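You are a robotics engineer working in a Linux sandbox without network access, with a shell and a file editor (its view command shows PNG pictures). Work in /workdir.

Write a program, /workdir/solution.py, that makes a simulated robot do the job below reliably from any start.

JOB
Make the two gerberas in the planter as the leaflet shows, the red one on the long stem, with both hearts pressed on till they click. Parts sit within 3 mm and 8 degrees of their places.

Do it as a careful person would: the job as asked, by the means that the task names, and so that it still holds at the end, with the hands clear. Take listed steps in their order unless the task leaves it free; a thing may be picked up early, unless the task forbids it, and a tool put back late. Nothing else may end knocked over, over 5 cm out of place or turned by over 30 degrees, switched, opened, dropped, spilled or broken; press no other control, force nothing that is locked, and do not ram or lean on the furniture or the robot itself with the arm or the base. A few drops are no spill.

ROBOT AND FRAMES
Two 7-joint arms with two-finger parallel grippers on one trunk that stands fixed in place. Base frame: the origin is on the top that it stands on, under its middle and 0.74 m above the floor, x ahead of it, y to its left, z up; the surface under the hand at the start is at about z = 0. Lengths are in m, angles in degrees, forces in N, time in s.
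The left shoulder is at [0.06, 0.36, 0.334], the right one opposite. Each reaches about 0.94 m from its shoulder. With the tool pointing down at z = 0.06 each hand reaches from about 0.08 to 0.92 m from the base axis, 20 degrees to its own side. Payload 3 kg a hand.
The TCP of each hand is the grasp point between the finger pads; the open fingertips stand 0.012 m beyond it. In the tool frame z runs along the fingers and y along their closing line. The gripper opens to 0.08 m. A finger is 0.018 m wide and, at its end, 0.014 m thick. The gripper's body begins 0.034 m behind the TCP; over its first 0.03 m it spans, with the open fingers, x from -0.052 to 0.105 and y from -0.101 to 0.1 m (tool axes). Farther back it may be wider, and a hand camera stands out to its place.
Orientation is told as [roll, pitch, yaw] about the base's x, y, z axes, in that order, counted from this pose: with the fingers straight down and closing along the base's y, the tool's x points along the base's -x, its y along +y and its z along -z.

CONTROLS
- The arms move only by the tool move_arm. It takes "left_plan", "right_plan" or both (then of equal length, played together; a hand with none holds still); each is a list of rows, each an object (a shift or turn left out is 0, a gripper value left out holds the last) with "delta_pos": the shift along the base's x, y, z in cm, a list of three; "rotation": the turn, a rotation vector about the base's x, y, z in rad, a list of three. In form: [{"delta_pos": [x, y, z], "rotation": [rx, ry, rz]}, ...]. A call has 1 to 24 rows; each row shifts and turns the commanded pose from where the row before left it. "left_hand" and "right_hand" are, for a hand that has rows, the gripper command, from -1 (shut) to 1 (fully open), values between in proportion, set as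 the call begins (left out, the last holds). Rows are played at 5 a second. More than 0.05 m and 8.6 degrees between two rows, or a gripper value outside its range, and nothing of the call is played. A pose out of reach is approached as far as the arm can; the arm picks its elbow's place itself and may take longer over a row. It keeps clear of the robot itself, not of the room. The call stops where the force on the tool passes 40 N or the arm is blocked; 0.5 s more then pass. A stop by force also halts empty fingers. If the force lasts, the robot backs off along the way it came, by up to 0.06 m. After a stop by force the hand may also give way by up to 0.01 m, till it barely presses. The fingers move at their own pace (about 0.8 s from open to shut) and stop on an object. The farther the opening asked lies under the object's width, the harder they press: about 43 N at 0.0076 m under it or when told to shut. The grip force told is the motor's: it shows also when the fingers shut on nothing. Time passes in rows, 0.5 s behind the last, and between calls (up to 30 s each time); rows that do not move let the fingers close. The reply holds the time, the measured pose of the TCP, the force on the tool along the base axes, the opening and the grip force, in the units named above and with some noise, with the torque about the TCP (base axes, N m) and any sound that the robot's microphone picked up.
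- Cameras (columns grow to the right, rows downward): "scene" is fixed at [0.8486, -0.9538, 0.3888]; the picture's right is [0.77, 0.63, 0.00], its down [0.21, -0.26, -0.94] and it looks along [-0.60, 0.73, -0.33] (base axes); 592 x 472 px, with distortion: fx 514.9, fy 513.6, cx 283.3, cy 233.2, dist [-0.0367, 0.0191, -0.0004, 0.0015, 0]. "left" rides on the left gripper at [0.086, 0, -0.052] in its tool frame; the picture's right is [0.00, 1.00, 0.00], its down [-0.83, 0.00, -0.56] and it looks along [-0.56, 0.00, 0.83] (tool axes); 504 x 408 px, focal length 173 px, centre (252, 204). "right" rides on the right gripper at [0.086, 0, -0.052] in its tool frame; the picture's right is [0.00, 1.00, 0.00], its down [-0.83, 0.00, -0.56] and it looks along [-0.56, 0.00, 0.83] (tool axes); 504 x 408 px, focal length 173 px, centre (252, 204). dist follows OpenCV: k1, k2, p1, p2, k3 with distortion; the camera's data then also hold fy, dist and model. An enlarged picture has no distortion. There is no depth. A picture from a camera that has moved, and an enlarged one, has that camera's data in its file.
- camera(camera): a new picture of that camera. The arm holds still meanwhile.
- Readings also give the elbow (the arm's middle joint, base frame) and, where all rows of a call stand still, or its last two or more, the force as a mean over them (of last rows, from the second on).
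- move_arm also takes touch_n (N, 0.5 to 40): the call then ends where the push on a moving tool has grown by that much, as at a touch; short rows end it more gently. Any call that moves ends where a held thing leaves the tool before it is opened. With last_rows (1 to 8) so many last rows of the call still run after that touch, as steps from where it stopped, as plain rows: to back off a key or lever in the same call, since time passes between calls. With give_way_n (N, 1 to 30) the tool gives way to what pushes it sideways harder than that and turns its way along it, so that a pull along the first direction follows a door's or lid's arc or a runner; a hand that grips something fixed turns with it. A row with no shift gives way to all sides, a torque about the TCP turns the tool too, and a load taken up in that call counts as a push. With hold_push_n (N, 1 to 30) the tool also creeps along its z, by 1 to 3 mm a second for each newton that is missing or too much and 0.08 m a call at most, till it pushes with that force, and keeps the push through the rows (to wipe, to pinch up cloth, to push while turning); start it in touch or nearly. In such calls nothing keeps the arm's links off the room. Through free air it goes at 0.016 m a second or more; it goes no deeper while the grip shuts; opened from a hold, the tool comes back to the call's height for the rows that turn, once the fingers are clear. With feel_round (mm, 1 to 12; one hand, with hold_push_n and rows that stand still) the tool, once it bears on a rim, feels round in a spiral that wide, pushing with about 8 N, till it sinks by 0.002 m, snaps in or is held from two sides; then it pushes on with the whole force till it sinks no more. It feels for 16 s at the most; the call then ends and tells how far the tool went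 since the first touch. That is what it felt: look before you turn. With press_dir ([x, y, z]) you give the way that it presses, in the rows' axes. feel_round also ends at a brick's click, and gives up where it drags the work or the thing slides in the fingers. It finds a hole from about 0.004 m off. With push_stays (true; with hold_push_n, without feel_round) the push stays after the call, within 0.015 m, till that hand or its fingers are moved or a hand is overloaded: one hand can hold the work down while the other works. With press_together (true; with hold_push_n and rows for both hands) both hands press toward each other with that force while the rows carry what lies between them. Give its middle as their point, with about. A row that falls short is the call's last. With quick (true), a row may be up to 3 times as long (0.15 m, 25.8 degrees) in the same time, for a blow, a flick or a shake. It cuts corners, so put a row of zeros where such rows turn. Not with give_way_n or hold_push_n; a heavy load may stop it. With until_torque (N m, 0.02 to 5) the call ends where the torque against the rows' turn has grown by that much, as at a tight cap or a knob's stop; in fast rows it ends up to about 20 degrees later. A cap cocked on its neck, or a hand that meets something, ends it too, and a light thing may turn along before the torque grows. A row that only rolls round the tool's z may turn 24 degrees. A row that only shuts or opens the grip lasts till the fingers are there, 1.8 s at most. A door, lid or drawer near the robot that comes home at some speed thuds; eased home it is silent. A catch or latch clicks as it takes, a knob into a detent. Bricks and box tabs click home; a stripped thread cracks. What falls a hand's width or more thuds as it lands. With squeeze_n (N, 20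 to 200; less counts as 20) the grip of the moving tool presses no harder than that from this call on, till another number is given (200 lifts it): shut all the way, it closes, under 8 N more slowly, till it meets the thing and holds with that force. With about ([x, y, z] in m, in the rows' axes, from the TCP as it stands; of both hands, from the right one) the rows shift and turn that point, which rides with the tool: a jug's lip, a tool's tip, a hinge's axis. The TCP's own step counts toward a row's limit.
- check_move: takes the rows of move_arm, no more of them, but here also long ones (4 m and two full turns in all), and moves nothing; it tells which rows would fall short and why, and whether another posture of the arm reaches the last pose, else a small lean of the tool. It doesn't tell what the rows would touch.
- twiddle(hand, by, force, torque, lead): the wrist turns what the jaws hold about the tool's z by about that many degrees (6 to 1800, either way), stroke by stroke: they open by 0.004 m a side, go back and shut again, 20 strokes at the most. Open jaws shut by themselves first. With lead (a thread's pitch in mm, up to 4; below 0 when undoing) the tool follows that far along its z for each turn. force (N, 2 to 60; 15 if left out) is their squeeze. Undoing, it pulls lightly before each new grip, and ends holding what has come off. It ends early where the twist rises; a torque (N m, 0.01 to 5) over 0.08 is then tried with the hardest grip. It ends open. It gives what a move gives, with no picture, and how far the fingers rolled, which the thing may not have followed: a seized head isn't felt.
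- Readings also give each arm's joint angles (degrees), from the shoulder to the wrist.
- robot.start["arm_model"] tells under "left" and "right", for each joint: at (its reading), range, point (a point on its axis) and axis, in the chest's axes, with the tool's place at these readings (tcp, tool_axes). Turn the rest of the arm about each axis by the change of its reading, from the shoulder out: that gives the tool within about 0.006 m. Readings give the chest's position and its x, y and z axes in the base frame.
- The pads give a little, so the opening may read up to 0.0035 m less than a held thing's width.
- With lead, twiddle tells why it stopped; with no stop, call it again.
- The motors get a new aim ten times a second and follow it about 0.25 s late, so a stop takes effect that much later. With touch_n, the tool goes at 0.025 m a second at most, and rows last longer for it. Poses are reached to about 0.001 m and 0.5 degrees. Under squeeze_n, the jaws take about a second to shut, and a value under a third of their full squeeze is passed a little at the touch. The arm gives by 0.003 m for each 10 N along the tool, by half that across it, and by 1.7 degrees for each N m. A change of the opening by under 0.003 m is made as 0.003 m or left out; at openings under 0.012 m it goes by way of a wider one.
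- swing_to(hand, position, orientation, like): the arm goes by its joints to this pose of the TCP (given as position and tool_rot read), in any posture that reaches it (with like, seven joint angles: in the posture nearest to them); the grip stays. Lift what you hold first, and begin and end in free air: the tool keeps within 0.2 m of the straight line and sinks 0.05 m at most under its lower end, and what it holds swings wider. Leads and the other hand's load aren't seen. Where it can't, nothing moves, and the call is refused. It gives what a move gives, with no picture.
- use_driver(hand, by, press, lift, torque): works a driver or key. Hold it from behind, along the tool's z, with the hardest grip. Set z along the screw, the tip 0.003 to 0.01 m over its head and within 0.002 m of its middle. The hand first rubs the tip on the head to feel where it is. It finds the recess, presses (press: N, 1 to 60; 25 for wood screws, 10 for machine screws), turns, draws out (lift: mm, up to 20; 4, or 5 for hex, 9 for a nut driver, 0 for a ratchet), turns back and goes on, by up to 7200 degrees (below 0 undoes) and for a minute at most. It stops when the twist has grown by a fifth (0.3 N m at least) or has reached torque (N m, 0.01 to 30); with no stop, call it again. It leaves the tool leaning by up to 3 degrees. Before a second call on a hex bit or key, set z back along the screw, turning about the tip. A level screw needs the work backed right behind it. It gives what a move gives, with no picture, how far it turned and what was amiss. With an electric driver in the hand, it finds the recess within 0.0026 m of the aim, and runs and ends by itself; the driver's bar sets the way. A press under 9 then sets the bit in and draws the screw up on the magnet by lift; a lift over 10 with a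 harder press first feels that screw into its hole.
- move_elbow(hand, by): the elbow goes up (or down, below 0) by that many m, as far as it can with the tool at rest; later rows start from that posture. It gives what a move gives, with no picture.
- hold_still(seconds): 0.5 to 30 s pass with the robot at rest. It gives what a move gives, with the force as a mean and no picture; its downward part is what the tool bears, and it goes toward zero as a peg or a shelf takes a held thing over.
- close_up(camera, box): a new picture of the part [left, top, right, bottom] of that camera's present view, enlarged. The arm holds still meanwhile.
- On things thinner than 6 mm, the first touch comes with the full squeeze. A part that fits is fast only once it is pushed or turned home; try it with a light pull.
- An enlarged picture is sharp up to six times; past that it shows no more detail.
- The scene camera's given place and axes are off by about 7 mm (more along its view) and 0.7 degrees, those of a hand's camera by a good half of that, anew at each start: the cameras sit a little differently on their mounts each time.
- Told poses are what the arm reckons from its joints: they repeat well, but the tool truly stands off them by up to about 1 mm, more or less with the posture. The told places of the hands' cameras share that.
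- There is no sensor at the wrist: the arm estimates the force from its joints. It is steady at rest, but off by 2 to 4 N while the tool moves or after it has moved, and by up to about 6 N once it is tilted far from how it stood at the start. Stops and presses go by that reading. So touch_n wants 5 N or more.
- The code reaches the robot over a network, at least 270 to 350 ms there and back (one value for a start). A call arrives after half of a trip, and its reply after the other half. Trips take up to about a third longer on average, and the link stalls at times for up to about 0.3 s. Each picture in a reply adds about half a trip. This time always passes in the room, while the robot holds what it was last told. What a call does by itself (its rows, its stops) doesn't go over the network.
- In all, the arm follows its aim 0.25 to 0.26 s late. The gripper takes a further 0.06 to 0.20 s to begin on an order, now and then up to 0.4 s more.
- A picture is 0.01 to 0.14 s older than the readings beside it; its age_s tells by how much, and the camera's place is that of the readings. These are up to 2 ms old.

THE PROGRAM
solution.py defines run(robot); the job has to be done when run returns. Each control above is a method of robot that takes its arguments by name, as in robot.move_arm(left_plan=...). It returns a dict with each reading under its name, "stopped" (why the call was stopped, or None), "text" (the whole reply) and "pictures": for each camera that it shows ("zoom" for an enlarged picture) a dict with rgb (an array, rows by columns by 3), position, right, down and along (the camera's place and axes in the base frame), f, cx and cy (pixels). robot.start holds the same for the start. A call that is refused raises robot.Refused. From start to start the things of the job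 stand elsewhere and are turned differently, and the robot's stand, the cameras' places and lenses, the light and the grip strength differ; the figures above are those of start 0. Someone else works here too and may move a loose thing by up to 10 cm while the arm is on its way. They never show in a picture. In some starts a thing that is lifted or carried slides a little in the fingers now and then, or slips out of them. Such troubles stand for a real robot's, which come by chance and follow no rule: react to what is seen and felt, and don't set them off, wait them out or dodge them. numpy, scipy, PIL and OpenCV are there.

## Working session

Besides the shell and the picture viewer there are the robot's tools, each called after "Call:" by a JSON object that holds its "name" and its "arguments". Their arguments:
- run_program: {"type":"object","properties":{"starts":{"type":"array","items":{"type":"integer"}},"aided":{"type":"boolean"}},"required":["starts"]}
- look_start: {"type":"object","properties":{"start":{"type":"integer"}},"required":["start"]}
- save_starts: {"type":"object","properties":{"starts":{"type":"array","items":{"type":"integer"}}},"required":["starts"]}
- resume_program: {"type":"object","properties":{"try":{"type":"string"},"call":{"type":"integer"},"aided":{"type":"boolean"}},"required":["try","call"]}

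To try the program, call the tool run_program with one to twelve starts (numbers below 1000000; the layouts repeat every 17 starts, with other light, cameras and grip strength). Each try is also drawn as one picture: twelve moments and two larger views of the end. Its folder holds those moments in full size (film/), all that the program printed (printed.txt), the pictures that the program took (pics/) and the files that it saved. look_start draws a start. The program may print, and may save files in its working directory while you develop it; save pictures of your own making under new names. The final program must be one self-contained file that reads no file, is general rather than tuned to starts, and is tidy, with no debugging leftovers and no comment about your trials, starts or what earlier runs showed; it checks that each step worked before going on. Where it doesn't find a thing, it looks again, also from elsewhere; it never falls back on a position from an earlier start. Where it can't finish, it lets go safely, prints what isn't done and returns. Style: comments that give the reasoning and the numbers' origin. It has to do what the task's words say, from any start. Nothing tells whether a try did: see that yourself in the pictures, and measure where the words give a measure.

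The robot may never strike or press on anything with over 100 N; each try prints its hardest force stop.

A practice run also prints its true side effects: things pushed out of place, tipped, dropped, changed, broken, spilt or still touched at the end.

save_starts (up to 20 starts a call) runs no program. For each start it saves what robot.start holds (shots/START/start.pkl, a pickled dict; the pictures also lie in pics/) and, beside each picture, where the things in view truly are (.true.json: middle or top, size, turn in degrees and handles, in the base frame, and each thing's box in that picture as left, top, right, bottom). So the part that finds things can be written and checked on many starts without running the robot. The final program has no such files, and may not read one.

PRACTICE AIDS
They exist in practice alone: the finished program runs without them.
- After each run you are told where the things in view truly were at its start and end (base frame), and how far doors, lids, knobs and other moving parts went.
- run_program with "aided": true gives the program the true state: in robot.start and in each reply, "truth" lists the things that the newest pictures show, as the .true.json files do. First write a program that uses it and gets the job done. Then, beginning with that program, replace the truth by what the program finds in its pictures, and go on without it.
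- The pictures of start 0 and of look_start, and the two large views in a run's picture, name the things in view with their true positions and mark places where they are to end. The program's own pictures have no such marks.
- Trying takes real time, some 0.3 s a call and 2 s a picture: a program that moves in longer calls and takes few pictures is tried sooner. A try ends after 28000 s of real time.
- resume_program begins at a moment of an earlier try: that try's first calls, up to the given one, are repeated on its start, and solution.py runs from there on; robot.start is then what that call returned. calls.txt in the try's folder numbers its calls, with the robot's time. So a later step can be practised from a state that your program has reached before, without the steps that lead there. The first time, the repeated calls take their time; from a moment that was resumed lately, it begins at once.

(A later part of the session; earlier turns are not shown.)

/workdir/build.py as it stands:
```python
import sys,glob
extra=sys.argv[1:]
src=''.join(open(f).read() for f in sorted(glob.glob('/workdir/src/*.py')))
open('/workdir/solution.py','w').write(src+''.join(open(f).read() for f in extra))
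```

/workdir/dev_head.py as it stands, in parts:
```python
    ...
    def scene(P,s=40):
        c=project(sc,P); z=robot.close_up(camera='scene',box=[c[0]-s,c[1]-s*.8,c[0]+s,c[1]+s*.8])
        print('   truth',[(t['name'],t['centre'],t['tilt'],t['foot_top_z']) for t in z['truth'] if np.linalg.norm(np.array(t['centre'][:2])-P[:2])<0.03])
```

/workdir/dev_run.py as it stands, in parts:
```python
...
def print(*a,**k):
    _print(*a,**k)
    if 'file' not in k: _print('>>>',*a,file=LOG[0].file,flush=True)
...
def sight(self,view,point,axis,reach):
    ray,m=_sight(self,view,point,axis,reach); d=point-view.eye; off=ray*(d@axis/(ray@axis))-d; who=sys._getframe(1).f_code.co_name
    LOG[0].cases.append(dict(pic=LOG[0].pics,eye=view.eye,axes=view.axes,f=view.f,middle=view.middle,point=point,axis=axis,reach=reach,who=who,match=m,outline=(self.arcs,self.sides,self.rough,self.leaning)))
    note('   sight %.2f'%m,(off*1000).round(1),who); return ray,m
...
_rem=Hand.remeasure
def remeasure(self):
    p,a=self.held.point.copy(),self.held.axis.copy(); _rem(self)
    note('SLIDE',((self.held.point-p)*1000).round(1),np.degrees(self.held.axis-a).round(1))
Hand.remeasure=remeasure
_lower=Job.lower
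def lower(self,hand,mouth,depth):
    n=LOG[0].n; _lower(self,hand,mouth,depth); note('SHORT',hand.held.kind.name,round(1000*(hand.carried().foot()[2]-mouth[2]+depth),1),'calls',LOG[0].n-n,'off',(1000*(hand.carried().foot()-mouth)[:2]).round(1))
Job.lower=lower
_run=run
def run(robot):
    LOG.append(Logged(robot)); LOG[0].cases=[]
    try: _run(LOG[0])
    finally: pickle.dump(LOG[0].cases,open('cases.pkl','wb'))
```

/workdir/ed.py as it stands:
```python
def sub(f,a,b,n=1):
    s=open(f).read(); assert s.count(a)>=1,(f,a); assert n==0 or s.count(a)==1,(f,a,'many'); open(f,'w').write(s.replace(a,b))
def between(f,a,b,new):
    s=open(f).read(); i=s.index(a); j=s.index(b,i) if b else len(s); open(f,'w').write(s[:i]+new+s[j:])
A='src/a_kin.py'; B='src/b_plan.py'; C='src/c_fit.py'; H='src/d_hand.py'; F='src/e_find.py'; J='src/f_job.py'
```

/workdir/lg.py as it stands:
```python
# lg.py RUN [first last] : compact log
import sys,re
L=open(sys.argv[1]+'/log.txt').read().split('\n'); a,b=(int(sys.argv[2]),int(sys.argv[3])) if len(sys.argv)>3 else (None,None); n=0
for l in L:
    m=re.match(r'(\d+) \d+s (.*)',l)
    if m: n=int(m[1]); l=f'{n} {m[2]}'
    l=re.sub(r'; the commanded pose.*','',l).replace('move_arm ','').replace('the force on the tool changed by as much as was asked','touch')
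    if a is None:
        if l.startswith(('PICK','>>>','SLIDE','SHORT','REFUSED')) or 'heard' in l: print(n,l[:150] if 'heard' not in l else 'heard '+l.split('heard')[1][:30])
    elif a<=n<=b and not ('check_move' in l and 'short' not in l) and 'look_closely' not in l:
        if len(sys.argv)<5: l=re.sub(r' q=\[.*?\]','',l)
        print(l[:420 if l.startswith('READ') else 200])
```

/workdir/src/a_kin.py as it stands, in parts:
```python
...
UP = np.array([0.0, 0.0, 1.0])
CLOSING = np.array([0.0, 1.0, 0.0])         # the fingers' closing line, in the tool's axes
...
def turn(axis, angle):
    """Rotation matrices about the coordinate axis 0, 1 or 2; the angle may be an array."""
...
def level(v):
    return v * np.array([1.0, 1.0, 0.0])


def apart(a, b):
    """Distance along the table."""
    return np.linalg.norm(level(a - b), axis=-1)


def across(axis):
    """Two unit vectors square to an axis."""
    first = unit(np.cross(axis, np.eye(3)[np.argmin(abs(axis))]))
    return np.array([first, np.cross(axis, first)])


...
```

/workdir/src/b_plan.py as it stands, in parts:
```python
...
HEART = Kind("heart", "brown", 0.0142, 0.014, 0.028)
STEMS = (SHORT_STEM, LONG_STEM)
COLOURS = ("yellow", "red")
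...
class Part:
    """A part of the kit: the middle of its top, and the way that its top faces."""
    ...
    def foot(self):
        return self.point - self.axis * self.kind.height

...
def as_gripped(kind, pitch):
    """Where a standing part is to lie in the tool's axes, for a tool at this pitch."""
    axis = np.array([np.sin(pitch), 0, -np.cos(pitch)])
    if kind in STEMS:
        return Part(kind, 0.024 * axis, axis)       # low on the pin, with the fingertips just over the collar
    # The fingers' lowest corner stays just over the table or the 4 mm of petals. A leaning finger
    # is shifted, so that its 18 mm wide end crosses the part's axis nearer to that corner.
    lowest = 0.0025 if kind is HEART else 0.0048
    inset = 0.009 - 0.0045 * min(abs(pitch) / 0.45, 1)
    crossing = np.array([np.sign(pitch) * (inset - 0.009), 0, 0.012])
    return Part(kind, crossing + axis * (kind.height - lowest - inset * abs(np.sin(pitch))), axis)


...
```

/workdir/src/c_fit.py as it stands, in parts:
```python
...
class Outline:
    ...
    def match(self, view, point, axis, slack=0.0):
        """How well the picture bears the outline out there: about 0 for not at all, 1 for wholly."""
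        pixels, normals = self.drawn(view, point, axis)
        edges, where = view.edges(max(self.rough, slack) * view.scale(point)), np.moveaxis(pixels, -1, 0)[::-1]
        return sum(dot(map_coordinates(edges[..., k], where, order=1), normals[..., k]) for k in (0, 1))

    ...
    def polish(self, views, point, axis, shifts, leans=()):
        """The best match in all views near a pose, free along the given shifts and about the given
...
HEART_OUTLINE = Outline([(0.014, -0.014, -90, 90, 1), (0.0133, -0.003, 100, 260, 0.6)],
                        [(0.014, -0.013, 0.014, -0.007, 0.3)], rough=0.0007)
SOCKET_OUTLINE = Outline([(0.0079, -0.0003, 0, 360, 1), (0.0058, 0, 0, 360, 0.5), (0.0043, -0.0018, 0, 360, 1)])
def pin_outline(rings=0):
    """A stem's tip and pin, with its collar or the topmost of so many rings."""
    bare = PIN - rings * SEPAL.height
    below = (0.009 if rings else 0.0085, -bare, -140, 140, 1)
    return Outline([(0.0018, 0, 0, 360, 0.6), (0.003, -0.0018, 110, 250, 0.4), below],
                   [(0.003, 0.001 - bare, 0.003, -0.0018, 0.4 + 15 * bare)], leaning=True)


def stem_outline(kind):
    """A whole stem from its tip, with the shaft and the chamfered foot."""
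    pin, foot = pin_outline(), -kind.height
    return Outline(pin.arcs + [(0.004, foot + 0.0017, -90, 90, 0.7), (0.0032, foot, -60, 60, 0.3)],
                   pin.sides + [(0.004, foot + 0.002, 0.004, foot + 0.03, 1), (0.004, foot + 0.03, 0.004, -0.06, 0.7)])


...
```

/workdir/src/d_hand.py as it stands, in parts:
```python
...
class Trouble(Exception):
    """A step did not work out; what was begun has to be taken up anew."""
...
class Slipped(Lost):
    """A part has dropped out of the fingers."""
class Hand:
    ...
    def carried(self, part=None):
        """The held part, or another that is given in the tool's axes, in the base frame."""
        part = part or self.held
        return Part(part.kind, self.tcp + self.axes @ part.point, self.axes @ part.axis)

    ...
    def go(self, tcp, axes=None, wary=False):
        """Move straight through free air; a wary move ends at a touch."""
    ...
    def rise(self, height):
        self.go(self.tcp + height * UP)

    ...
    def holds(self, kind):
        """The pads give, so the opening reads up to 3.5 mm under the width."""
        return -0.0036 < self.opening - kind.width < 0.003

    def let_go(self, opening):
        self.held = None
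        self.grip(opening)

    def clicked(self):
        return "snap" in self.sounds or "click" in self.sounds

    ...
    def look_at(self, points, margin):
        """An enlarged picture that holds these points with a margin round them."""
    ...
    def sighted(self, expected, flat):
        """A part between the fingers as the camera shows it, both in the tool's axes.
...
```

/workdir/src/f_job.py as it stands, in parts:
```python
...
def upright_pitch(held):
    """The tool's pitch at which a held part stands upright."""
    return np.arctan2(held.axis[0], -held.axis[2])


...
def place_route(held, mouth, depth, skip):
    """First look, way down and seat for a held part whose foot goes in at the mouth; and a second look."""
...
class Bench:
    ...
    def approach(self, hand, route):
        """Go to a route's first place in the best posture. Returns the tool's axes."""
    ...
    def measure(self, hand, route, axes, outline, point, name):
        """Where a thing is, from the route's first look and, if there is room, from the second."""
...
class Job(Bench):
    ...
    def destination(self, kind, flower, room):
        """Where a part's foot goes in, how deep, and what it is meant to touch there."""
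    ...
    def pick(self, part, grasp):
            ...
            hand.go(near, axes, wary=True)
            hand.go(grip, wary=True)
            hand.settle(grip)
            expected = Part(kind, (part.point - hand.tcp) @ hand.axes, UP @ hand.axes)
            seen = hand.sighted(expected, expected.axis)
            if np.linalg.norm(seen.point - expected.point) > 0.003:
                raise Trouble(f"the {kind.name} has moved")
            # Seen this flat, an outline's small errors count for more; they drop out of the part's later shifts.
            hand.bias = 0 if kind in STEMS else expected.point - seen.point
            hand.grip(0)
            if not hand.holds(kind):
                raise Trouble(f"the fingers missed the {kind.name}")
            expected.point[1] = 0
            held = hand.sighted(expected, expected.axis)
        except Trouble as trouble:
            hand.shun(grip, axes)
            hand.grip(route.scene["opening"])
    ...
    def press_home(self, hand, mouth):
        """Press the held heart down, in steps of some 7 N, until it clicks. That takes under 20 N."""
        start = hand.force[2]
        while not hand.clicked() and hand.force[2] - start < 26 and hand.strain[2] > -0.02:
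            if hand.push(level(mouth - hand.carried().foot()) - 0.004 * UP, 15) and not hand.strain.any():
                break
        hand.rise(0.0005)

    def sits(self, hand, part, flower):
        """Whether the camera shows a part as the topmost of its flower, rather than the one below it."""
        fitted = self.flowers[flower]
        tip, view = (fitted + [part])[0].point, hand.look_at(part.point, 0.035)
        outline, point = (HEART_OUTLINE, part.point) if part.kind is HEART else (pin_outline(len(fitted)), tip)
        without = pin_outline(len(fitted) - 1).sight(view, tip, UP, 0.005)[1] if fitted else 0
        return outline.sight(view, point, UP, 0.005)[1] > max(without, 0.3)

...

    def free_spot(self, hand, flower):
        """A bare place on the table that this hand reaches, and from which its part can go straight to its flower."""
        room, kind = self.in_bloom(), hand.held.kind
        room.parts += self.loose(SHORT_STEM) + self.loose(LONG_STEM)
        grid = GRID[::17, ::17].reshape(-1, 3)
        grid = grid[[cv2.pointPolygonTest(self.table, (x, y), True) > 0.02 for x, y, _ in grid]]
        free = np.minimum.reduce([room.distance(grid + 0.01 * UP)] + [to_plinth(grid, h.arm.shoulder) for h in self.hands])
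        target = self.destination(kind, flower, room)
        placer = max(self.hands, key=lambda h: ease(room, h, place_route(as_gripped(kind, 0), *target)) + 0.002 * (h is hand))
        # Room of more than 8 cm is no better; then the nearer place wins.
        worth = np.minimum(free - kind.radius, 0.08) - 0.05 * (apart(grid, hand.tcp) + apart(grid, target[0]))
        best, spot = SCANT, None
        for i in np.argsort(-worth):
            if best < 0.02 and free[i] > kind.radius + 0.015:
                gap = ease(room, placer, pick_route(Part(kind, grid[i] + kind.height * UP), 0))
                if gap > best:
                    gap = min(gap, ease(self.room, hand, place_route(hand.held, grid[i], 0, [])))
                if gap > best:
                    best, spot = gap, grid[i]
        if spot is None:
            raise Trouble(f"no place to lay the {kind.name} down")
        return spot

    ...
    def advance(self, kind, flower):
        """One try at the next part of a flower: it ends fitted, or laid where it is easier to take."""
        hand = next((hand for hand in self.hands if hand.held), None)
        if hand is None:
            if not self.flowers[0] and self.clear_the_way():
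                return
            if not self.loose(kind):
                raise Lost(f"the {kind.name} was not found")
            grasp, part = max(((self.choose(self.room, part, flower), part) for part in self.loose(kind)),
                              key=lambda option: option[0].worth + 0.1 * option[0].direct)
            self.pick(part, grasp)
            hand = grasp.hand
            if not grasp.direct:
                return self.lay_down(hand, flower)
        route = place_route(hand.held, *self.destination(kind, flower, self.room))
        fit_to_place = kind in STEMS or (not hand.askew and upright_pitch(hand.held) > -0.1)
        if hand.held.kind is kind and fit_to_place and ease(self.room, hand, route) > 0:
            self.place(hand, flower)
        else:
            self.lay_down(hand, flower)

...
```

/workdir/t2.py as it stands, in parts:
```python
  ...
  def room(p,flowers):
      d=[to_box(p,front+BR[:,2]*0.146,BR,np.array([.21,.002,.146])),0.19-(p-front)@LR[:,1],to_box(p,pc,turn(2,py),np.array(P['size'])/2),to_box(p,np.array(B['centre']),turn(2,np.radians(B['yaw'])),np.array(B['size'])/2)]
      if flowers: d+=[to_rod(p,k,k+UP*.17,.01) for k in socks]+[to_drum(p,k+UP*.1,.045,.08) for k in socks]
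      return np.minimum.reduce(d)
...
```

```bash
cd /workdir; python3 lg.py runs/025_start101 | head -24; python3 lg.py runs/025_start101 62 128 | cut -c1-150 | grep -v "^[0-9]* swing"
```

```text
55 PICK short stem [0.327 0.049 0.131] right worth 0.020 (0, 0, True)
72 SLIDE [-1.7 -0.   0.8] [-0.4  0.2  0. ]
82 SLIDE [-2.  -0.1  1.5] [-0.6 -0.2  0. ]
87 SHORT short stem -2.2 calls 5 off [ 0.1 -0.3]
91 PICK long stem [0.396 0.118 0.166] right worth 0.020 (0, 0, True)
107 SLIDE [-2.7  0.   2.3] [-0.8  0.   0. ]
116 SLIDE [-2.1 -0.1 -0.5] [-5.3 -0.2  0.3]
116 >>> the long stem has swung in the fingers
123 SLIDE [7.2 0.2 0.4] [13.3  0.3  0.1]
123 >>> the long stem has swung in the fingers
140 SLIDE [-1.9 -0.1 -2.4] [-7.3 -0.2 -0.5]
140 >>> the long stem has swung in the fingers
151 SLIDE [-4.7 -0.1  1.3] [-6.  -0.1  0.3]
151 >>> the long stem has swung in the fingers
159 SLIDE [4.8 0.1 1.2] [10.9  0.2 -0.1]
159 >>> the long stem has swung in the fingers
170 SLIDE [ 0.  -0.  -2.6] [-4.8 -0.2 -0.2]
170 >>> the long stem has swung in the fingers
180 SLIDE [-4.5 -0.   1. ] [-6.1 -0.   0.3]
180 >>> the long stem has swung in the fingers
188 SLIDE [7.2 0.1 0.9] [13.8  0.2  0.2]
188 >>> the long stem has swung in the fingers
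200 SLIDE [-3.1 -0.  -1.7] [-7.8 -0.1 -0.5]
200 >>> the long stem has swung in the fingers
62 right go<measure<pick t=108.2 [0.2654,0.0481,0.1474] [0.2,0.0,180.0] F[-0.7,-1.1,0.9] w=0.0201  
63 close_up right look_at<measure<pick #32  
   sight 0.85 [ 0.2 -0.4  0. ] measure
64 right go<pick<pick t=112.1 [0.3272,0.0465,0.1369] [-0.2,0.1,180.0] F[-1.1,0.3,0.5] w=0.0201  
65 right go<pick<pick t=114.2 [0.3271,0.0473,0.1076] [-0.2,0.1,180.0] F[-0.1,-1.4,1.1] w=0.0201  
66 close_up right look_at<sighted<pick #33  
   sight 0.62 [-0.2 -0.1 -0. ] sighted
67 right grip<pick<pick t=116.3 [0.3271,0.0473,0.1078] [-0.3,0.1,180.0] F[-0.2,-1.6,1.2] w=0.0054  
68 close_up right look_at<sighted<pick #34  
   sight 0.52 [-0.2  0.2  0. ] sighted
69 right go<pick<pick t=118.7 [0.3264,0.0466,0.2066] [-0.2,0.1,180.0] F[0.7,0.4,-2.7] w=0.0054  
70 close_up right look_at<remeasure<remeasure #35  
71 close_up right look_at<remeasure<remeasure #36  
72 close_up right look_at<remeasure<remeasure #37  
SLIDE [-1.7 -0.   0.8] [-0.4  0.2  0. ]
75 close_up right look_at<measure<place #38  
   sight 0.86 [-1.2 -0.1  0. ] measure
77 right go<measure<place t=128.0 [0.2659,0.2555,0.19] [0.0,-0.4,170.1] F[-0.3,-2.9,-0.2] w=0.0054  
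78 close_up right look_at<measure<place #39  
   sight 0.90 [-0.1 -0.4  0. ] measure
79 right go<place<advance t=130.0 [0.3282,0.245,0.19] [0.0,-0.5,170.1] F[-3.5,1.1,-0.8] w=0.0054  
80 close_up right look_at<remeasure<remeasure #40  
81 close_up right look_at<remeasure<remeasure #41  
82 close_up right look_at<remeasure<remeasure #42  
SLIDE [-2.  -0.1  1.5] [-0.6 -0.2  0. ]
83 right go<settle<lower t=133.4 [0.3286,0.2448,0.1654] [-0.1,-0.4,170.1] F[-1.6,0.3,-1.4] w=0.0054  
84 right go<settle<lower t=134.6 [0.3284,0.2442,0.1637] [0.0,-0.5,170.1] F[-2.1,-1.4,-0.2] w=0.0054  
85 right go<settle<lower t=135.7 [0.3289,0.2454,0.165] [0.0,-0.5,170.1] F[-1.7,-1.6,-1.7] w=0.0054  
86 right go<settle<lower t=136.8 [0.3285,0.2442,0.165] [0.0,-0.5,170.1] F[-2.6,-1.2,-1.4] w=0.0054  
87 right push<lower<lower t=142.0 [0.3284,0.2447,0.1275] [0.1,-0.2,170.1] F[-2.1,-0.7,1.0] w=0.0054 stopped in row 20 (right hand): touch
SHORT short stem -2.2 calls 5 off [ 0.1 -0.3]
88 right go<place<advance t=143.0 [0.3284,0.2448,0.1275] [0.1,-0.1,170.1] F[-1.9,-0.8,1.0] w=0.0054  
89 right grip<let_go<place t=144.3 [0.3284,0.2448,0.1275] [0.1,-0.1,170.1] F[-1.5,-0.7,0.4] w=0.0183  
90 right go<place<advance t=146.0 [0.33,0.2436,0.2197] [0.1,-0.1,170.1] F[-0.4,-0.3,-1.9] w=0.0183  
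91 close_up right look_at<sits<place #43  
   sight 0.71 [-0.7  0.5  0. ] sits
PICK long stem [0.396 0.118 0.166] right worth 0.020 (0, 0, True)
92 right grip<pick<pick t=148.2 [0.3302,0.2437,0.2194] [0.1,-0.1,170.1] F[-0.5,-0.2,-1.9] w=0.0183  
95 close_up right look_at<measure<pick #44  
   sight 0.90 [1.1 0.5 0. ] measure
97 right go<measure<pick t=155.7 [0.3404,0.1439,0.1809] [-0.1,0.1,155.1] F[1.9,-0.7,-2.8] w=0.0183  
98 close_up right look_at<measure<pick #45  
   sight 0.91 [-0.1 -0.8  0. ] measure
99 right go<pick<pick t=159.8 [0.3982,0.1181,0.1727] [-0.1,0.0,155.1] F[-0.1,-0.3,0.0] w=0.0183  
100 right go<pick<pick t=161.9 [0.3971,0.1182,0.1419] [0.0,0.0,155.1] F[-1.1,-0.6,1.0] w=0.0183  
101 close_up right look_at<sighted<pick #46  
   sight 0.73 [-1.2  0.8  0. ] sighted
102 right grip<pick<pick t=163.8 [0.3972,0.1182,0.1422] [-0.1,0.1,155.1] F[-1.1,-0.6,1.1] w=0.0054  
103 close_up right look_at<sighted<pick #47  
   sight 0.55 [-0.6  0.5 -0. ] sighted
104 right go<pick<pick t=166.1 [0.3972,0.1177,0.2426] [0.0,0.0,155.1] F[-0.5,-1.0,-1.8] w=0.0054  
105 close_up right look_at<remeasure<remeasure #48  
106 close_up right look_at<remeasure<remeasure #49  
107 close_up right look_at<remeasure<remeasure #50  
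SLIDE [-2.7  0.   2.3] [-0.8  0.   0. ]
112 close_up right look_at<measure<place #51  
   sight 0.85 [ 1.4 -1.8  0. ] measure
113 right go<place<advance t=176.7 [0.2392,0.319,0.2264] [-0.1,-0.6,-170.1] F[-0.8,-0.4,0.2] w=0.0054  
114 close_up right look_at<remeasure<remeasure #52  
115 close_up right look_at<remeasure<remeasure #53  
116 close_up right look_at<remeasure<remeasure #54  
SLIDE [-2.1 -0.1 -0.5] [-5.3 -0.2  0.3]
>>> the long stem has swung in the fingers
119 close_up right look_at<measure<place #55  
   sight 0.88 [-0.2 -0.1  0. ] measure
120 right go<place<advance t=182.8 [0.2382,0.3201,0.2255] [-0.2,-5.9,-170.0] F[1.5,-1.7,-1.3] w=0.0054  
121 close_up right look_at<remeasure<remeasure #56  
122 close_up right look_at<remeasure<remeasure #57  
123 close_up right look_at<remeasure<remeasure #58  
SLIDE [7.2 0.2 0.4] [13.3  0.3  0.1]
>>> the long stem has swung in the fingers
```

```bash
cd /workdir; python3 lg.py runs/025_start108; cat mm.py
```

```text
62 PICK heart [0.119 0.229 0.014] right worth 0.002 (0, -0.021, False)
67 >>> the right hand has no room there
67 PICK heart [0.119 0.229 0.014] right worth -0.001 (0.25, -0.021, False)
71 >>> the right hand has no room there
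71 PICK heart [0.119 0.229 0.014] right worth -0.002 (-0.35, 0.021, False)
94 PICK short stem [0.407 0.217 0.131] right worth 0.020 (0, 0, True)
111 SLIDE [-0. -0.  0.] [-0.3 -0.4  0. ]
121 SLIDE [ 0.1 -0.   0. ] [ 0.1 -0.  -0. ]
123 SHORT short stem -0.6 calls 2 off [ 0.  -0.2]
127 PICK long stem [0.377 0.312 0.166] right worth 0.020 (0, 0, True)
146 SLIDE [ 1.  -0.  -0.4] [-0.1 -0.2  0. ]
158 SLIDE [-1.6  0.1  1.1] [-0.4  0.1  0. ]
160 SHORT long stem -0.2 calls 2 off [0.  0.4]
164 PICK sepal ring [0.43  0.078 0.011] right worth 0.020 (0, 0, True)
184 >>> the sepal ring has slipped out of the fingers
237 PICK sepal ring [ 0.244 -0.044  0.011] left worth 0.019 (0, 0, True)
260 SLIDE [ 0.   0.  -0.1] [0. 0. 0.]
266 >>> the sepal ring stopped 9 mm short of its seat
274 PICK sepal ring [ 0.208 -0.05   0.011] left worth 0.020 (0, 0, True)
296 SLIDE [0. 0. 0.] [0. 0. 0.]
299 >>> the sepal ring stopped 10 mm short of its seat
308 PICK sepal ring [ 0.208 -0.05   0.011] left worth 0.020 (0, 0, True)
330 SLIDE [-0.   0.   0.1] [0. 0. 0.]
334 >>> the sepal ring stopped 10 mm short of its seat
342 PICK sepal ring [ 0.208 -0.051  0.011] left worth 0.020 (0, 0, True)
364 SLIDE [0. 0. 0.] [0. 0. 0.]
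367 >>> the sepal ring stopped 10 mm short of its seat
375 PICK sepal ring [ 0.208 -0.051  0.011] left worth 0.020 (0, 0, True)
397 SLIDE [-0. -0.  0.] [0. 0. 0.]
401 >>> the sepal ring stopped 10 mm short of its seat
410 PICK sepal ring [ 0.209 -0.05   0.011] left worth 0.020 (0, 0, True)
432 SLIDE [-0.   0.   0.1] [0. 0. 0.]
435 >>> the sepal ring stopped 10 mm short of its seat
435 >>> the sepal ring could not be fitted
445 >>> Not done: the yellow flower lacks its sepal ring, large yellow ring, small yellow ring, heart; the red flower lacks its sepal ring, large red ring
# mm.py RUN k1 k2 ... : the program's k-th pictures (the # numbers of log.txt)
import sys,cv2,glob,numpy as np
run=sys.argv[1]; ims=[]; F=sorted([f for f in glob.glob(f'{run}/pics/*.png') if '/000_' not in f],key=lambda f:int(f.split('/')[-1].split('_')[0]))
for n in sys.argv[2:]:
    im=cv2.resize(cv2.imread(F[int(n)-1]),(504,408)); cv2.putText(im,n,(4,18),0,.6,(255,0,0),2); ims.append(im)
c=min(len(ims),4)
while len(ims)%c: ims.append(ims[0]*0)
cv2.imwrite('m1.png',np.vstack([np.hstack(ims[i:i+c]) for i in range(0,len(ims),c)]))
```

```bash
cd /workdir; python3 mm.py runs/025_start101 48 49 50 47 52 53 54 56; cp m1.png m2.png; python3 lg.py runs/025_start108 176 188 | cut -c1-220
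```

```text
176 close_up right look_at<sighted<pick #64  
   sight 0.82 [0.4 0.7 0. ] sighted
177 right grip<pick<pick t=317.4 [0.4318,0.0789,0.0169] [-0.1,0.0,75.0] F[-0.7,0.5,0.5] w=0.0174  
178 close_up right look_at<sighted<pick #65  
   sight 0.77 [0.7 0.5 0. ] sighted
179 right go<pick<pick t=319.8 [0.4309,0.079,0.1157] [0.2,0.1,75.0] F[-0.1,-0.3,0.6] w=0.0174  
180 swing_to right swing<follow<travel t=322.4 [0.2349,0.0905,0.2587] [0.1,0.1,130.0] F[-0.3,-0.1,0.6] w=0.0169 dq=6.1  
182 close_up right look_at<measure<place #66  
   sight 0.48 [0.4 0.3 0. ] measure
184 right go<measure<place t=324.6 [0.2353,0.0908,0.2576] [0.0,0.1,129.9] F[-0.2,0.0,1.1] w=0.0 stopped in row 1 (right hand): the held thing left the tool
>>> the sepal ring has slipped out of the fingers
185 swing_to left swing<follow<take_stock t=326.0 [0.3322,0.1299,0.7672] [0.1,-0.2,-40.0] F[-0.8,-0.1,0.3] w=0.0801 dq=4.2  
186 swing_to right swing<follow<take_stock t=329.2 [0.5311,-0.1395,0.4491] [0.2,0.1,86.8] F[1.5,-0.5,1.1] w=0.0 dq=2.2  
187 swing_to right swing<follow<take_stock t=331.8 [0.4614,-0.1044,0.627] [0.2,-0.1,63.4] F[0.0,-0.8,1.6] w=0.0 dq=5.5  
188 swing_to right swing<follow<take_stock t=333.7 [0.3328,-0.1302,0.7671] [-0.1,-0.3,40.0] F[0.9,-0.5,1.1] w=0.0 dq=3.0  
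```

View /workdir/m2.png

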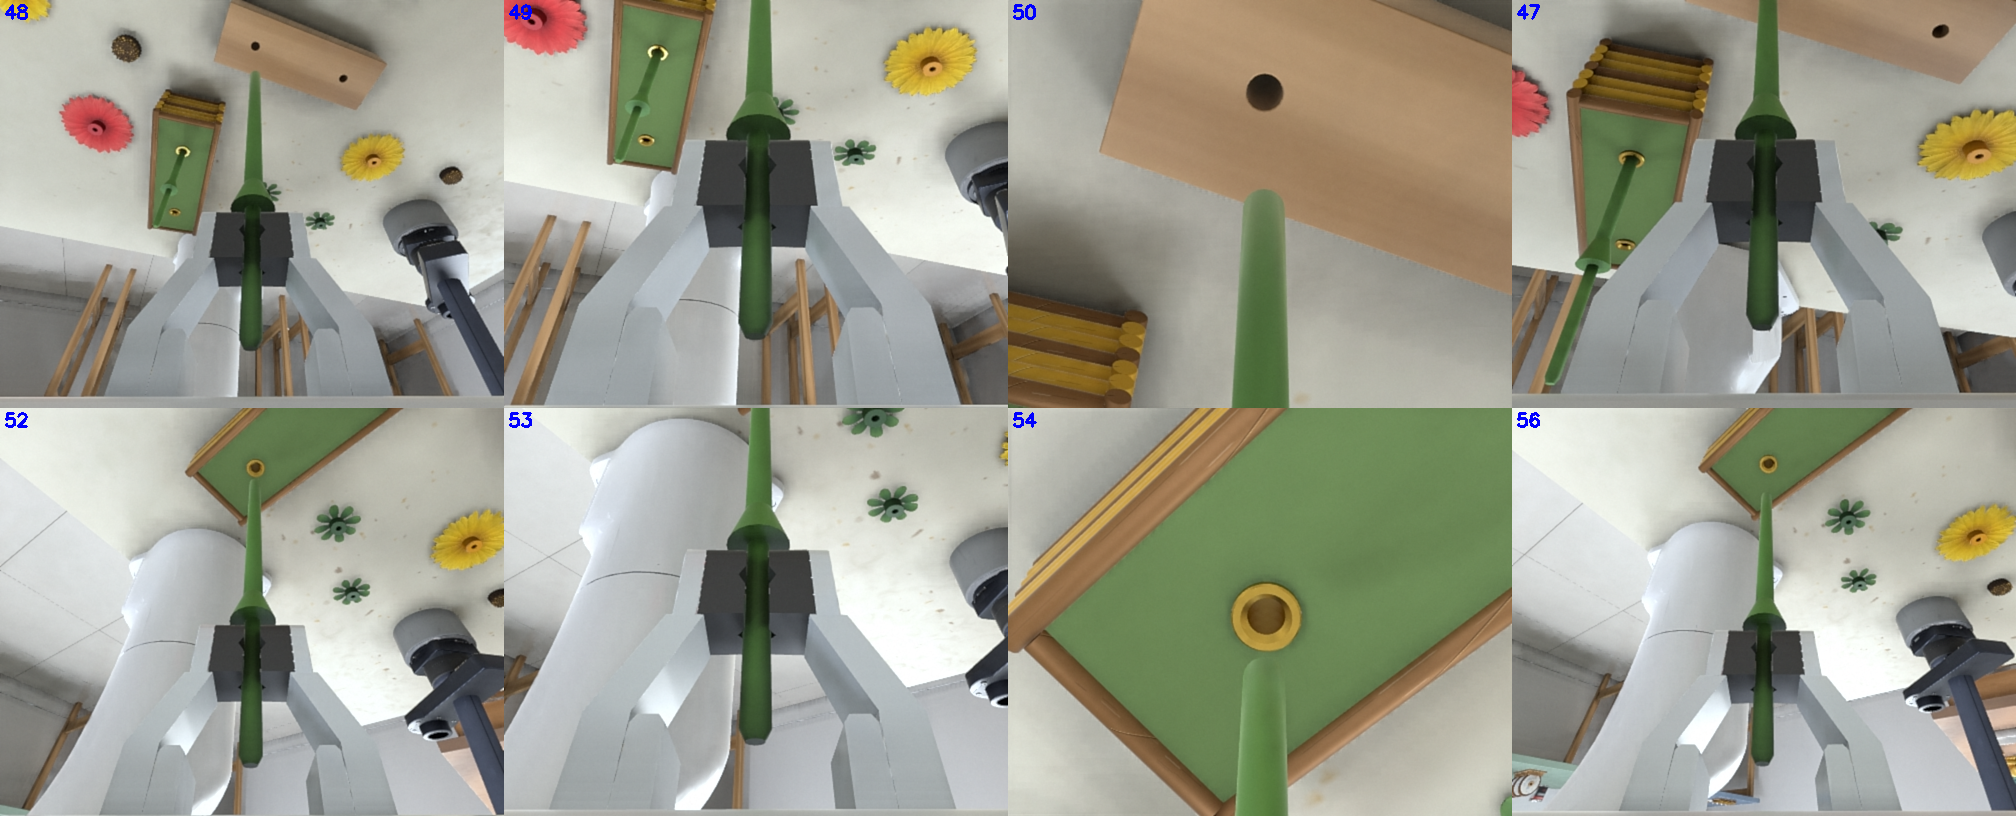

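```bash
cd /workdir; cat > e2.py <<'EOF'
from ed import *
sub(B,'return Part(kind, 0.024 * axis, axis)       # low on the pin, with the fingertips just over the collar','return Part(kind, 0.018 * axis, axis)       # the pads then lie wholly on the pin and leave the collar in view')
between(H,'    def remeasure(self):',None,'''    def remeasure(self):
        """Find how the held part sits now. Its weight may have drawn it down along its axis,
        and a stem that has met something may have swung about the closing line, which the pads hold least."""
        held, part = self.held, self.carried()
        if held.kind not in STEMS:
            seen = self.sighted(Part(held.kind, held.point - self.bias, held.axis), np.cross(CLOSING, held.axis))
            held.point += held.axis * ((seen.point + self.bias - held.point) @ held.axis)
            return
        outline, whole = stem_outline(held.kind), self.look_at([part.point, part.foot() - 0.03 * part.axis], 0.015)
        length = held.point @ held.axis
        pivot, lengths = held.point - length * held.axis, length + np.arange(-0.03, 0.005, 0.0005)[:, None]
        options = []
        for swing in np.radians(np.arange(-16, 16.1, 0.5) if self.askew else [0]):
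            axis = turn(1, swing) @ held.axis
            tips = self.tcp + (pivot + lengths * axis) @ self.axes.T
            scores = outline.match(whole, tips, self.axes @ axis) - 0.3 * abs(swing)
            options.append((scores.max(), Part(held.kind, tips[scores.argmax()], self.axes @ axis)))
        part = max(options, key=lambda option: option[0])[1]
        views = [self.look_at([part.point, part.point - 0.06 * part.axis], 0.015), self.look_at(part.foot(), 0.03)]
        # The camera can't tell a shift towards itself from a lean, so the stem is taken to stay between the pads.
        shifts = 0.0003 * np.array([part.axis, self.axes[:, 1]])
        point, axis, _ = outline.polish(views, part.point, part.axis, shifts, 0.003 * across(part.axis))
        self.held = Part(held.kind, (point - self.tcp) @ self.axes, axis @ self.axes)
''')
sub(J,'hand.bias = 0 if kind in STEMS else expected.point - seen.point','hand.bias = expected.point - seen.point')
between(J,'    def sits(self','    def free_spot(','''    def thread(self, hand, flower, route):
        """Carry the held part to its flower and put it on its seat."""
        kind, fitted = hand.held.kind, self.flowers[flower]
        mouth, depth, _ = self.destination(kind, flower, self.room)
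        axes = self.approach(hand, route)
        if kind in STEMS:
            mouth = self.sockets[flower] = self.measure(hand, route, axes, SOCKET_OUTLINE, mouth, "socket")
        else:
            mouth = fitted[0].point = self.measure(hand, route, axes, pin_outline(len(fitted) - 1), mouth, "stem's tip")
        hand.go(mouth + 0.03 * UP - axes @ hand.held.foot(), axes)
        hand.remeasure()
        if abs(upright_pitch(hand.held) - np.arcsin(axes[2, 0])) > np.radians(2):
            raise Trouble(f"the {kind.name} has swung in the fingers")
        self.lower(hand, mouth, depth)
        if kind is HEART:
            self.press_home(hand, mouth)
        # The stem has 1 degree of play in its socket and stays as it is left, so it is set upright again.
        hand.go(hand.tcp + level(mouth - hand.carried().foot()))

    def sits(self, hand, part, flower):
        """Whether the camera shows a part as the topmost of its flower, rather than the one below it."""
        fitted = self.flowers[flower]
        tip, view = (fitted + [part])[0].point, hand.look_at(part.point, 0.035)
        outline, point = (HEART_OUTLINE, part.point) if part.kind is HEART else (pin_outline(len(fitted)), tip)
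        without = pin_outline(len(fitted) - 1).sight(view, tip, UP, 0.005)[1] if fitted else 0
        return outline.sight(view, point, UP, 0.005)[1] > max(without, 0.3)

    def place(self, hand, flower, route):
        """Fit the held part, and see that it sits. One that slips out over its flower may well drop on to its seat."""
        kind, pitch, opening = hand.held.kind, upright_pitch(hand.held), route.scene["opening"]
        hand.sounds, slipped = "", False
        try:
            self.thread(hand, flower, route)
        except Slipped as slip:
            if apart(hand.tcp, self.sockets[flower]) > 0.1:
                raise
            print(slip)
            slipped = True
        hand.let_go(opening)
        hand.rise(0.09)
        mouth, depth, skip = self.destination(kind, flower, self.room)
        part = Part(kind, mouth + (kind.height - depth) * UP)
        if slipped:
            self.approach(hand, place_route(as_gripped(kind, pitch), mouth, depth, skip))
        if not self.sits(hand, part, flower):
            raise Slipped(f"the {kind.name} is not on its seat")
        self.flowers[flower].append(part)
        self.room.parts.append(part)
        if kind is HEART and not hand.clicked():
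            self.undone.append(f"no click was heard from the {COLOURS[flower]} flower's heart")
            self.press_again(hand, part, mouth, as_gripped(kind, pitch))
            if hand.clicked():
                self.undone.pop()

    def press_again(self, hand, heart, mouth, held):
        """Grip a heart that lies on its stem, from straight above, and press it home."""
        grip = heart.point + 0.003 * UP - hand.axes @ held.point
        hand.go(grip + 0.04 * UP)
        try:
            hand.go(grip, wary=True)
            hand.grip(0)
            if hand.holds(HEART):
                hand.held = held
                self.press_home(hand, mouth)
        finally:
            hand.let_go(HEART.width + 0.012)
            hand.rise(0.09)

''')
sub(J,'self.place(hand, flower)','self.place(hand, flower, route)')
EOF
python3 e2.py; python3 build.py dev_truth.py dev_log.py dev_run.py
```

```text
(no output)
```

Call:
{"name": "run_program", "arguments": {"starts": [103,107,108], "aided": false}}

```text
start 103: the program ran to its end; ended at 637 s after 420 calls; force stops 0; side effects: none; picture: runs/026_start103/film.png
truly, at the start (base frame, m): stick planter middle [0.274, -0.184, 0.026], turned 42.0 degrees; long green stem middle [0.368, -0.049, 0.083], turned 45.0 degrees; green sepal ring middle [0.059, -0.176, 0.006], turned -52.0 degrees; large red petal ring middle [0.204, -0.013, 0.006], turned -97.0 degrees; small red petal ring middle [0.525, -0.165, 0.006], turned -43.0 degrees; short green stem middle [0.438, -0.12, 0.066], turned 45.0 degrees; green sepal ring middle [0.316, -0.346, 0.006], turned 84.0 degrees; large yellow petal ring middle [0.508, -0.299, 0.006], turned 127.0 degrees; small yellow petal ring middle [0.199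, 0.157, 0.006], turned -64.0 degrees; brown flower heart middle [0.09, -0.057, 0.007], turned -49.0 degrees; brown flower heart middle [0.411, -0.374, 0.007], turned -77.0 degrees; leaflet middle [0.628, -0.032, 0.133], turned -41.0 degrees; stem block middle [0.403, -0.085, 0.015], turned -45.0 degrees
truly, at the end (base frame, m): stick planter middle [0.274, -0.184, 0.026], turned 42.0 degrees; long green stem middle [0.317, -0.146, 0.103], turned 35.0 degrees; green sepal ring middle [0.317, -0.146, 0.151], turned -48.0 degrees; large red petal ring middle [0.317, -0.146, 0.162], turned -93.0 degrees; small red petal ring middle [0.317, -0.145, 0.173], turned -52.0 degrees; short green stem middle [0.23, -0.223, 0.086], turned 19.0 degrees; green sepal ring middle [0.23, -0.222, 0.116], turned 9.0 degrees; large yellow petal ring middle [0.23, -0.223, 0.127], turned 89.0 degrees; small yellow petal ring middle [0.23, -0.223, 0.138], turned 31.0 degrees; brown flower heart middle [0.317, -0.146, 0.186], turned -53.0 degrees; brown flower heart middle [0.23, -0.223, 0.151], turned 118.0 degrees
the small yellow ring has slipped out of the fingers
the small yellow ring is not on its seat
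Both gerberas are made.

start 107: the program ran to its end; ended at 676 s after 428 calls; force stops 0; side effects: none; picture: runs/026_start107/film.png
truly, at the start (base frame, m): stick planter middle [0.238, -0.271, 0.026], turned 91.0 degrees; long green stem middle [0.349, -0.09, 0.083], turned 23.0 degrees; green sepal ring middle [0.063, -0.226, 0.006], turned -173.0 degrees; large red petal ring middle [0.225, -0.024, 0.006], turned 129.0 degrees; small red petal ring middle [0.489, -0.402, 0.006], turned -55.0 degrees; short green stem middle [0.388, -0.182, 0.066], turned 23.0 degrees; green sepal ring middle [0.344, -0.386, 0.006], turned 138.0 degrees; large yellow petal ring middle [0.61, -0.256, 0.006], turned -123.0 degrees; small yellow petal ring middle [0.29, 0.22, 0.006], turned -169.0 degrees; brown flower heart middle [0.085, 0.016, 0.007], turned -164.0 degrees; brown flower heart middle [0.477, -0.206, 0.007], turned 111.0 degrees; leaflet middle [0.596, 0.008, 0.133], turned -45.0 degrees; stem block middle [0.368, -0.136, 0.015], turned -67.0 degrees
truly, at the end (base frame, m): 
the sepal ring has slipped out of the fingers
the left hand did not get there: stopped in row 2 (left hand): the arm was blocked (arm near the robot's body); the commanded pose is now the measured one
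the left hand did not get there: stopped in row 2 (left hand): the arm was blocked (arm near the robot's body); the commanded pose is now the measured one
the left hand did not get there: stopped in row 2 (left hand): the arm was blocked (arm near the robot's body); the commanded pose is now the measured one
the left hand did not get there: stopped in row 2 (left hand): the arm was blocked (arm near the robot's body); the commanded pose is now the measured one
the left hand did not get there: stopped in row 3 (left hand): the arm was blocked (arm near the robot's body); the commanded pose is now the measured one
the left hand did not get there: stopped in row 3 (left hand): the arm was blocked (forearm on the robot's body); the commanded pose is now the measured one
the left arm's swing was stopped: stopped (left hand): the arm was blocked; the commanded pose is now the measured one
the left hand did not get there: out of reach
the sepal ring has slipped out of the fingers
the sepal ring is not on its seat
the sepal ring is not between the fingers as it should be
the sepal ring is not between the fingers as it should be
the sepal ring is not between the fingers as it should be
the sepal ring is not between the fingers as it should be
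the sepal ring could not be fitted
Not done: the yellow flower lacks its large yellow ring, small yellow ring, heart; the red flower lacks its sepal ring, large red ring, small red ring, heart

start 108: the program ran to its end; ended at 879 s after 564 calls; force stops 0; side effects: none; picture: runs/026_start108/film.png
truly, at the start (base frame, m): stick planter middle [0.178, 0.099, 0.026], turned -9.0 degrees; long green stem middle [0.379, 0.311, 0.083], turned 17.0 degrees; green sepal ring middle [0.431, 0.079, 0.006], turned 108.0 degrees; large red petal ring middle [0.344, 0.482, 0.006], turned 13.0 degrees; small red petal ring middle [0.353, -0.175, 0.006], turned -68.0 degrees; short green stem middle [0.408, 0.215, 0.066], turned 17.0 degrees; green sepal ring middle [0.245, -0.044, 0.006], turned -161.0 degrees; large yellow petal ring middle [0.405, -0.017, 0.006], turned -175.0 degrees; small yellow petal ring middle [0.272, 0.214, 0.006], turned 127.0 degrees; brown flower heart middle [0.119, 0.228, 0.007], turned -49.0 degrees; brown flower heart middle [0.199, -0.25, 0.007], turned 85.0 degrees; pen pot middle [0.69, -0.398, 0.049], turned -76.0 degrees; leaflet middle [0.664, 0.119, 0.133], turned -91.0 degrees; stem block middle [0.393, 0.263, 0.015], turned -73.0 degrees
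truly, at the end (base frame, m): stick planter middle [0.178, 0.099, 0.026], turned -9.0 degrees; large red petal ring middle [0.121, 0.108, 0.162], turned -79.0 degrees; small red petal ring middle [0.121, 0.109, 0.173], turned -113.0 degrees; short green stem middle [0.236, 0.09, 0.086], turned 28.0 degrees; large yellow petal ring middle [0.236, 0.09, 0.127], turned -163.0 degrees; small yellow petal ring middle [0.236, 0.09, 0.138], turned 128.0 degrees; brown flower heart middle [0.121, 0.108, 0.186], turned 49.0 degrees; brown flower heart middle [0.236, 0.09, 0.151], turned 149.0 degrees
the right hand did not get there: out of reach
the right hand has no room there
the small red ring is not where it was
the small red ring has slipped out of the fingers
the small red ring has slipped out of the fingers
the small red ring is not on its seat
Both gerberas are made.
```

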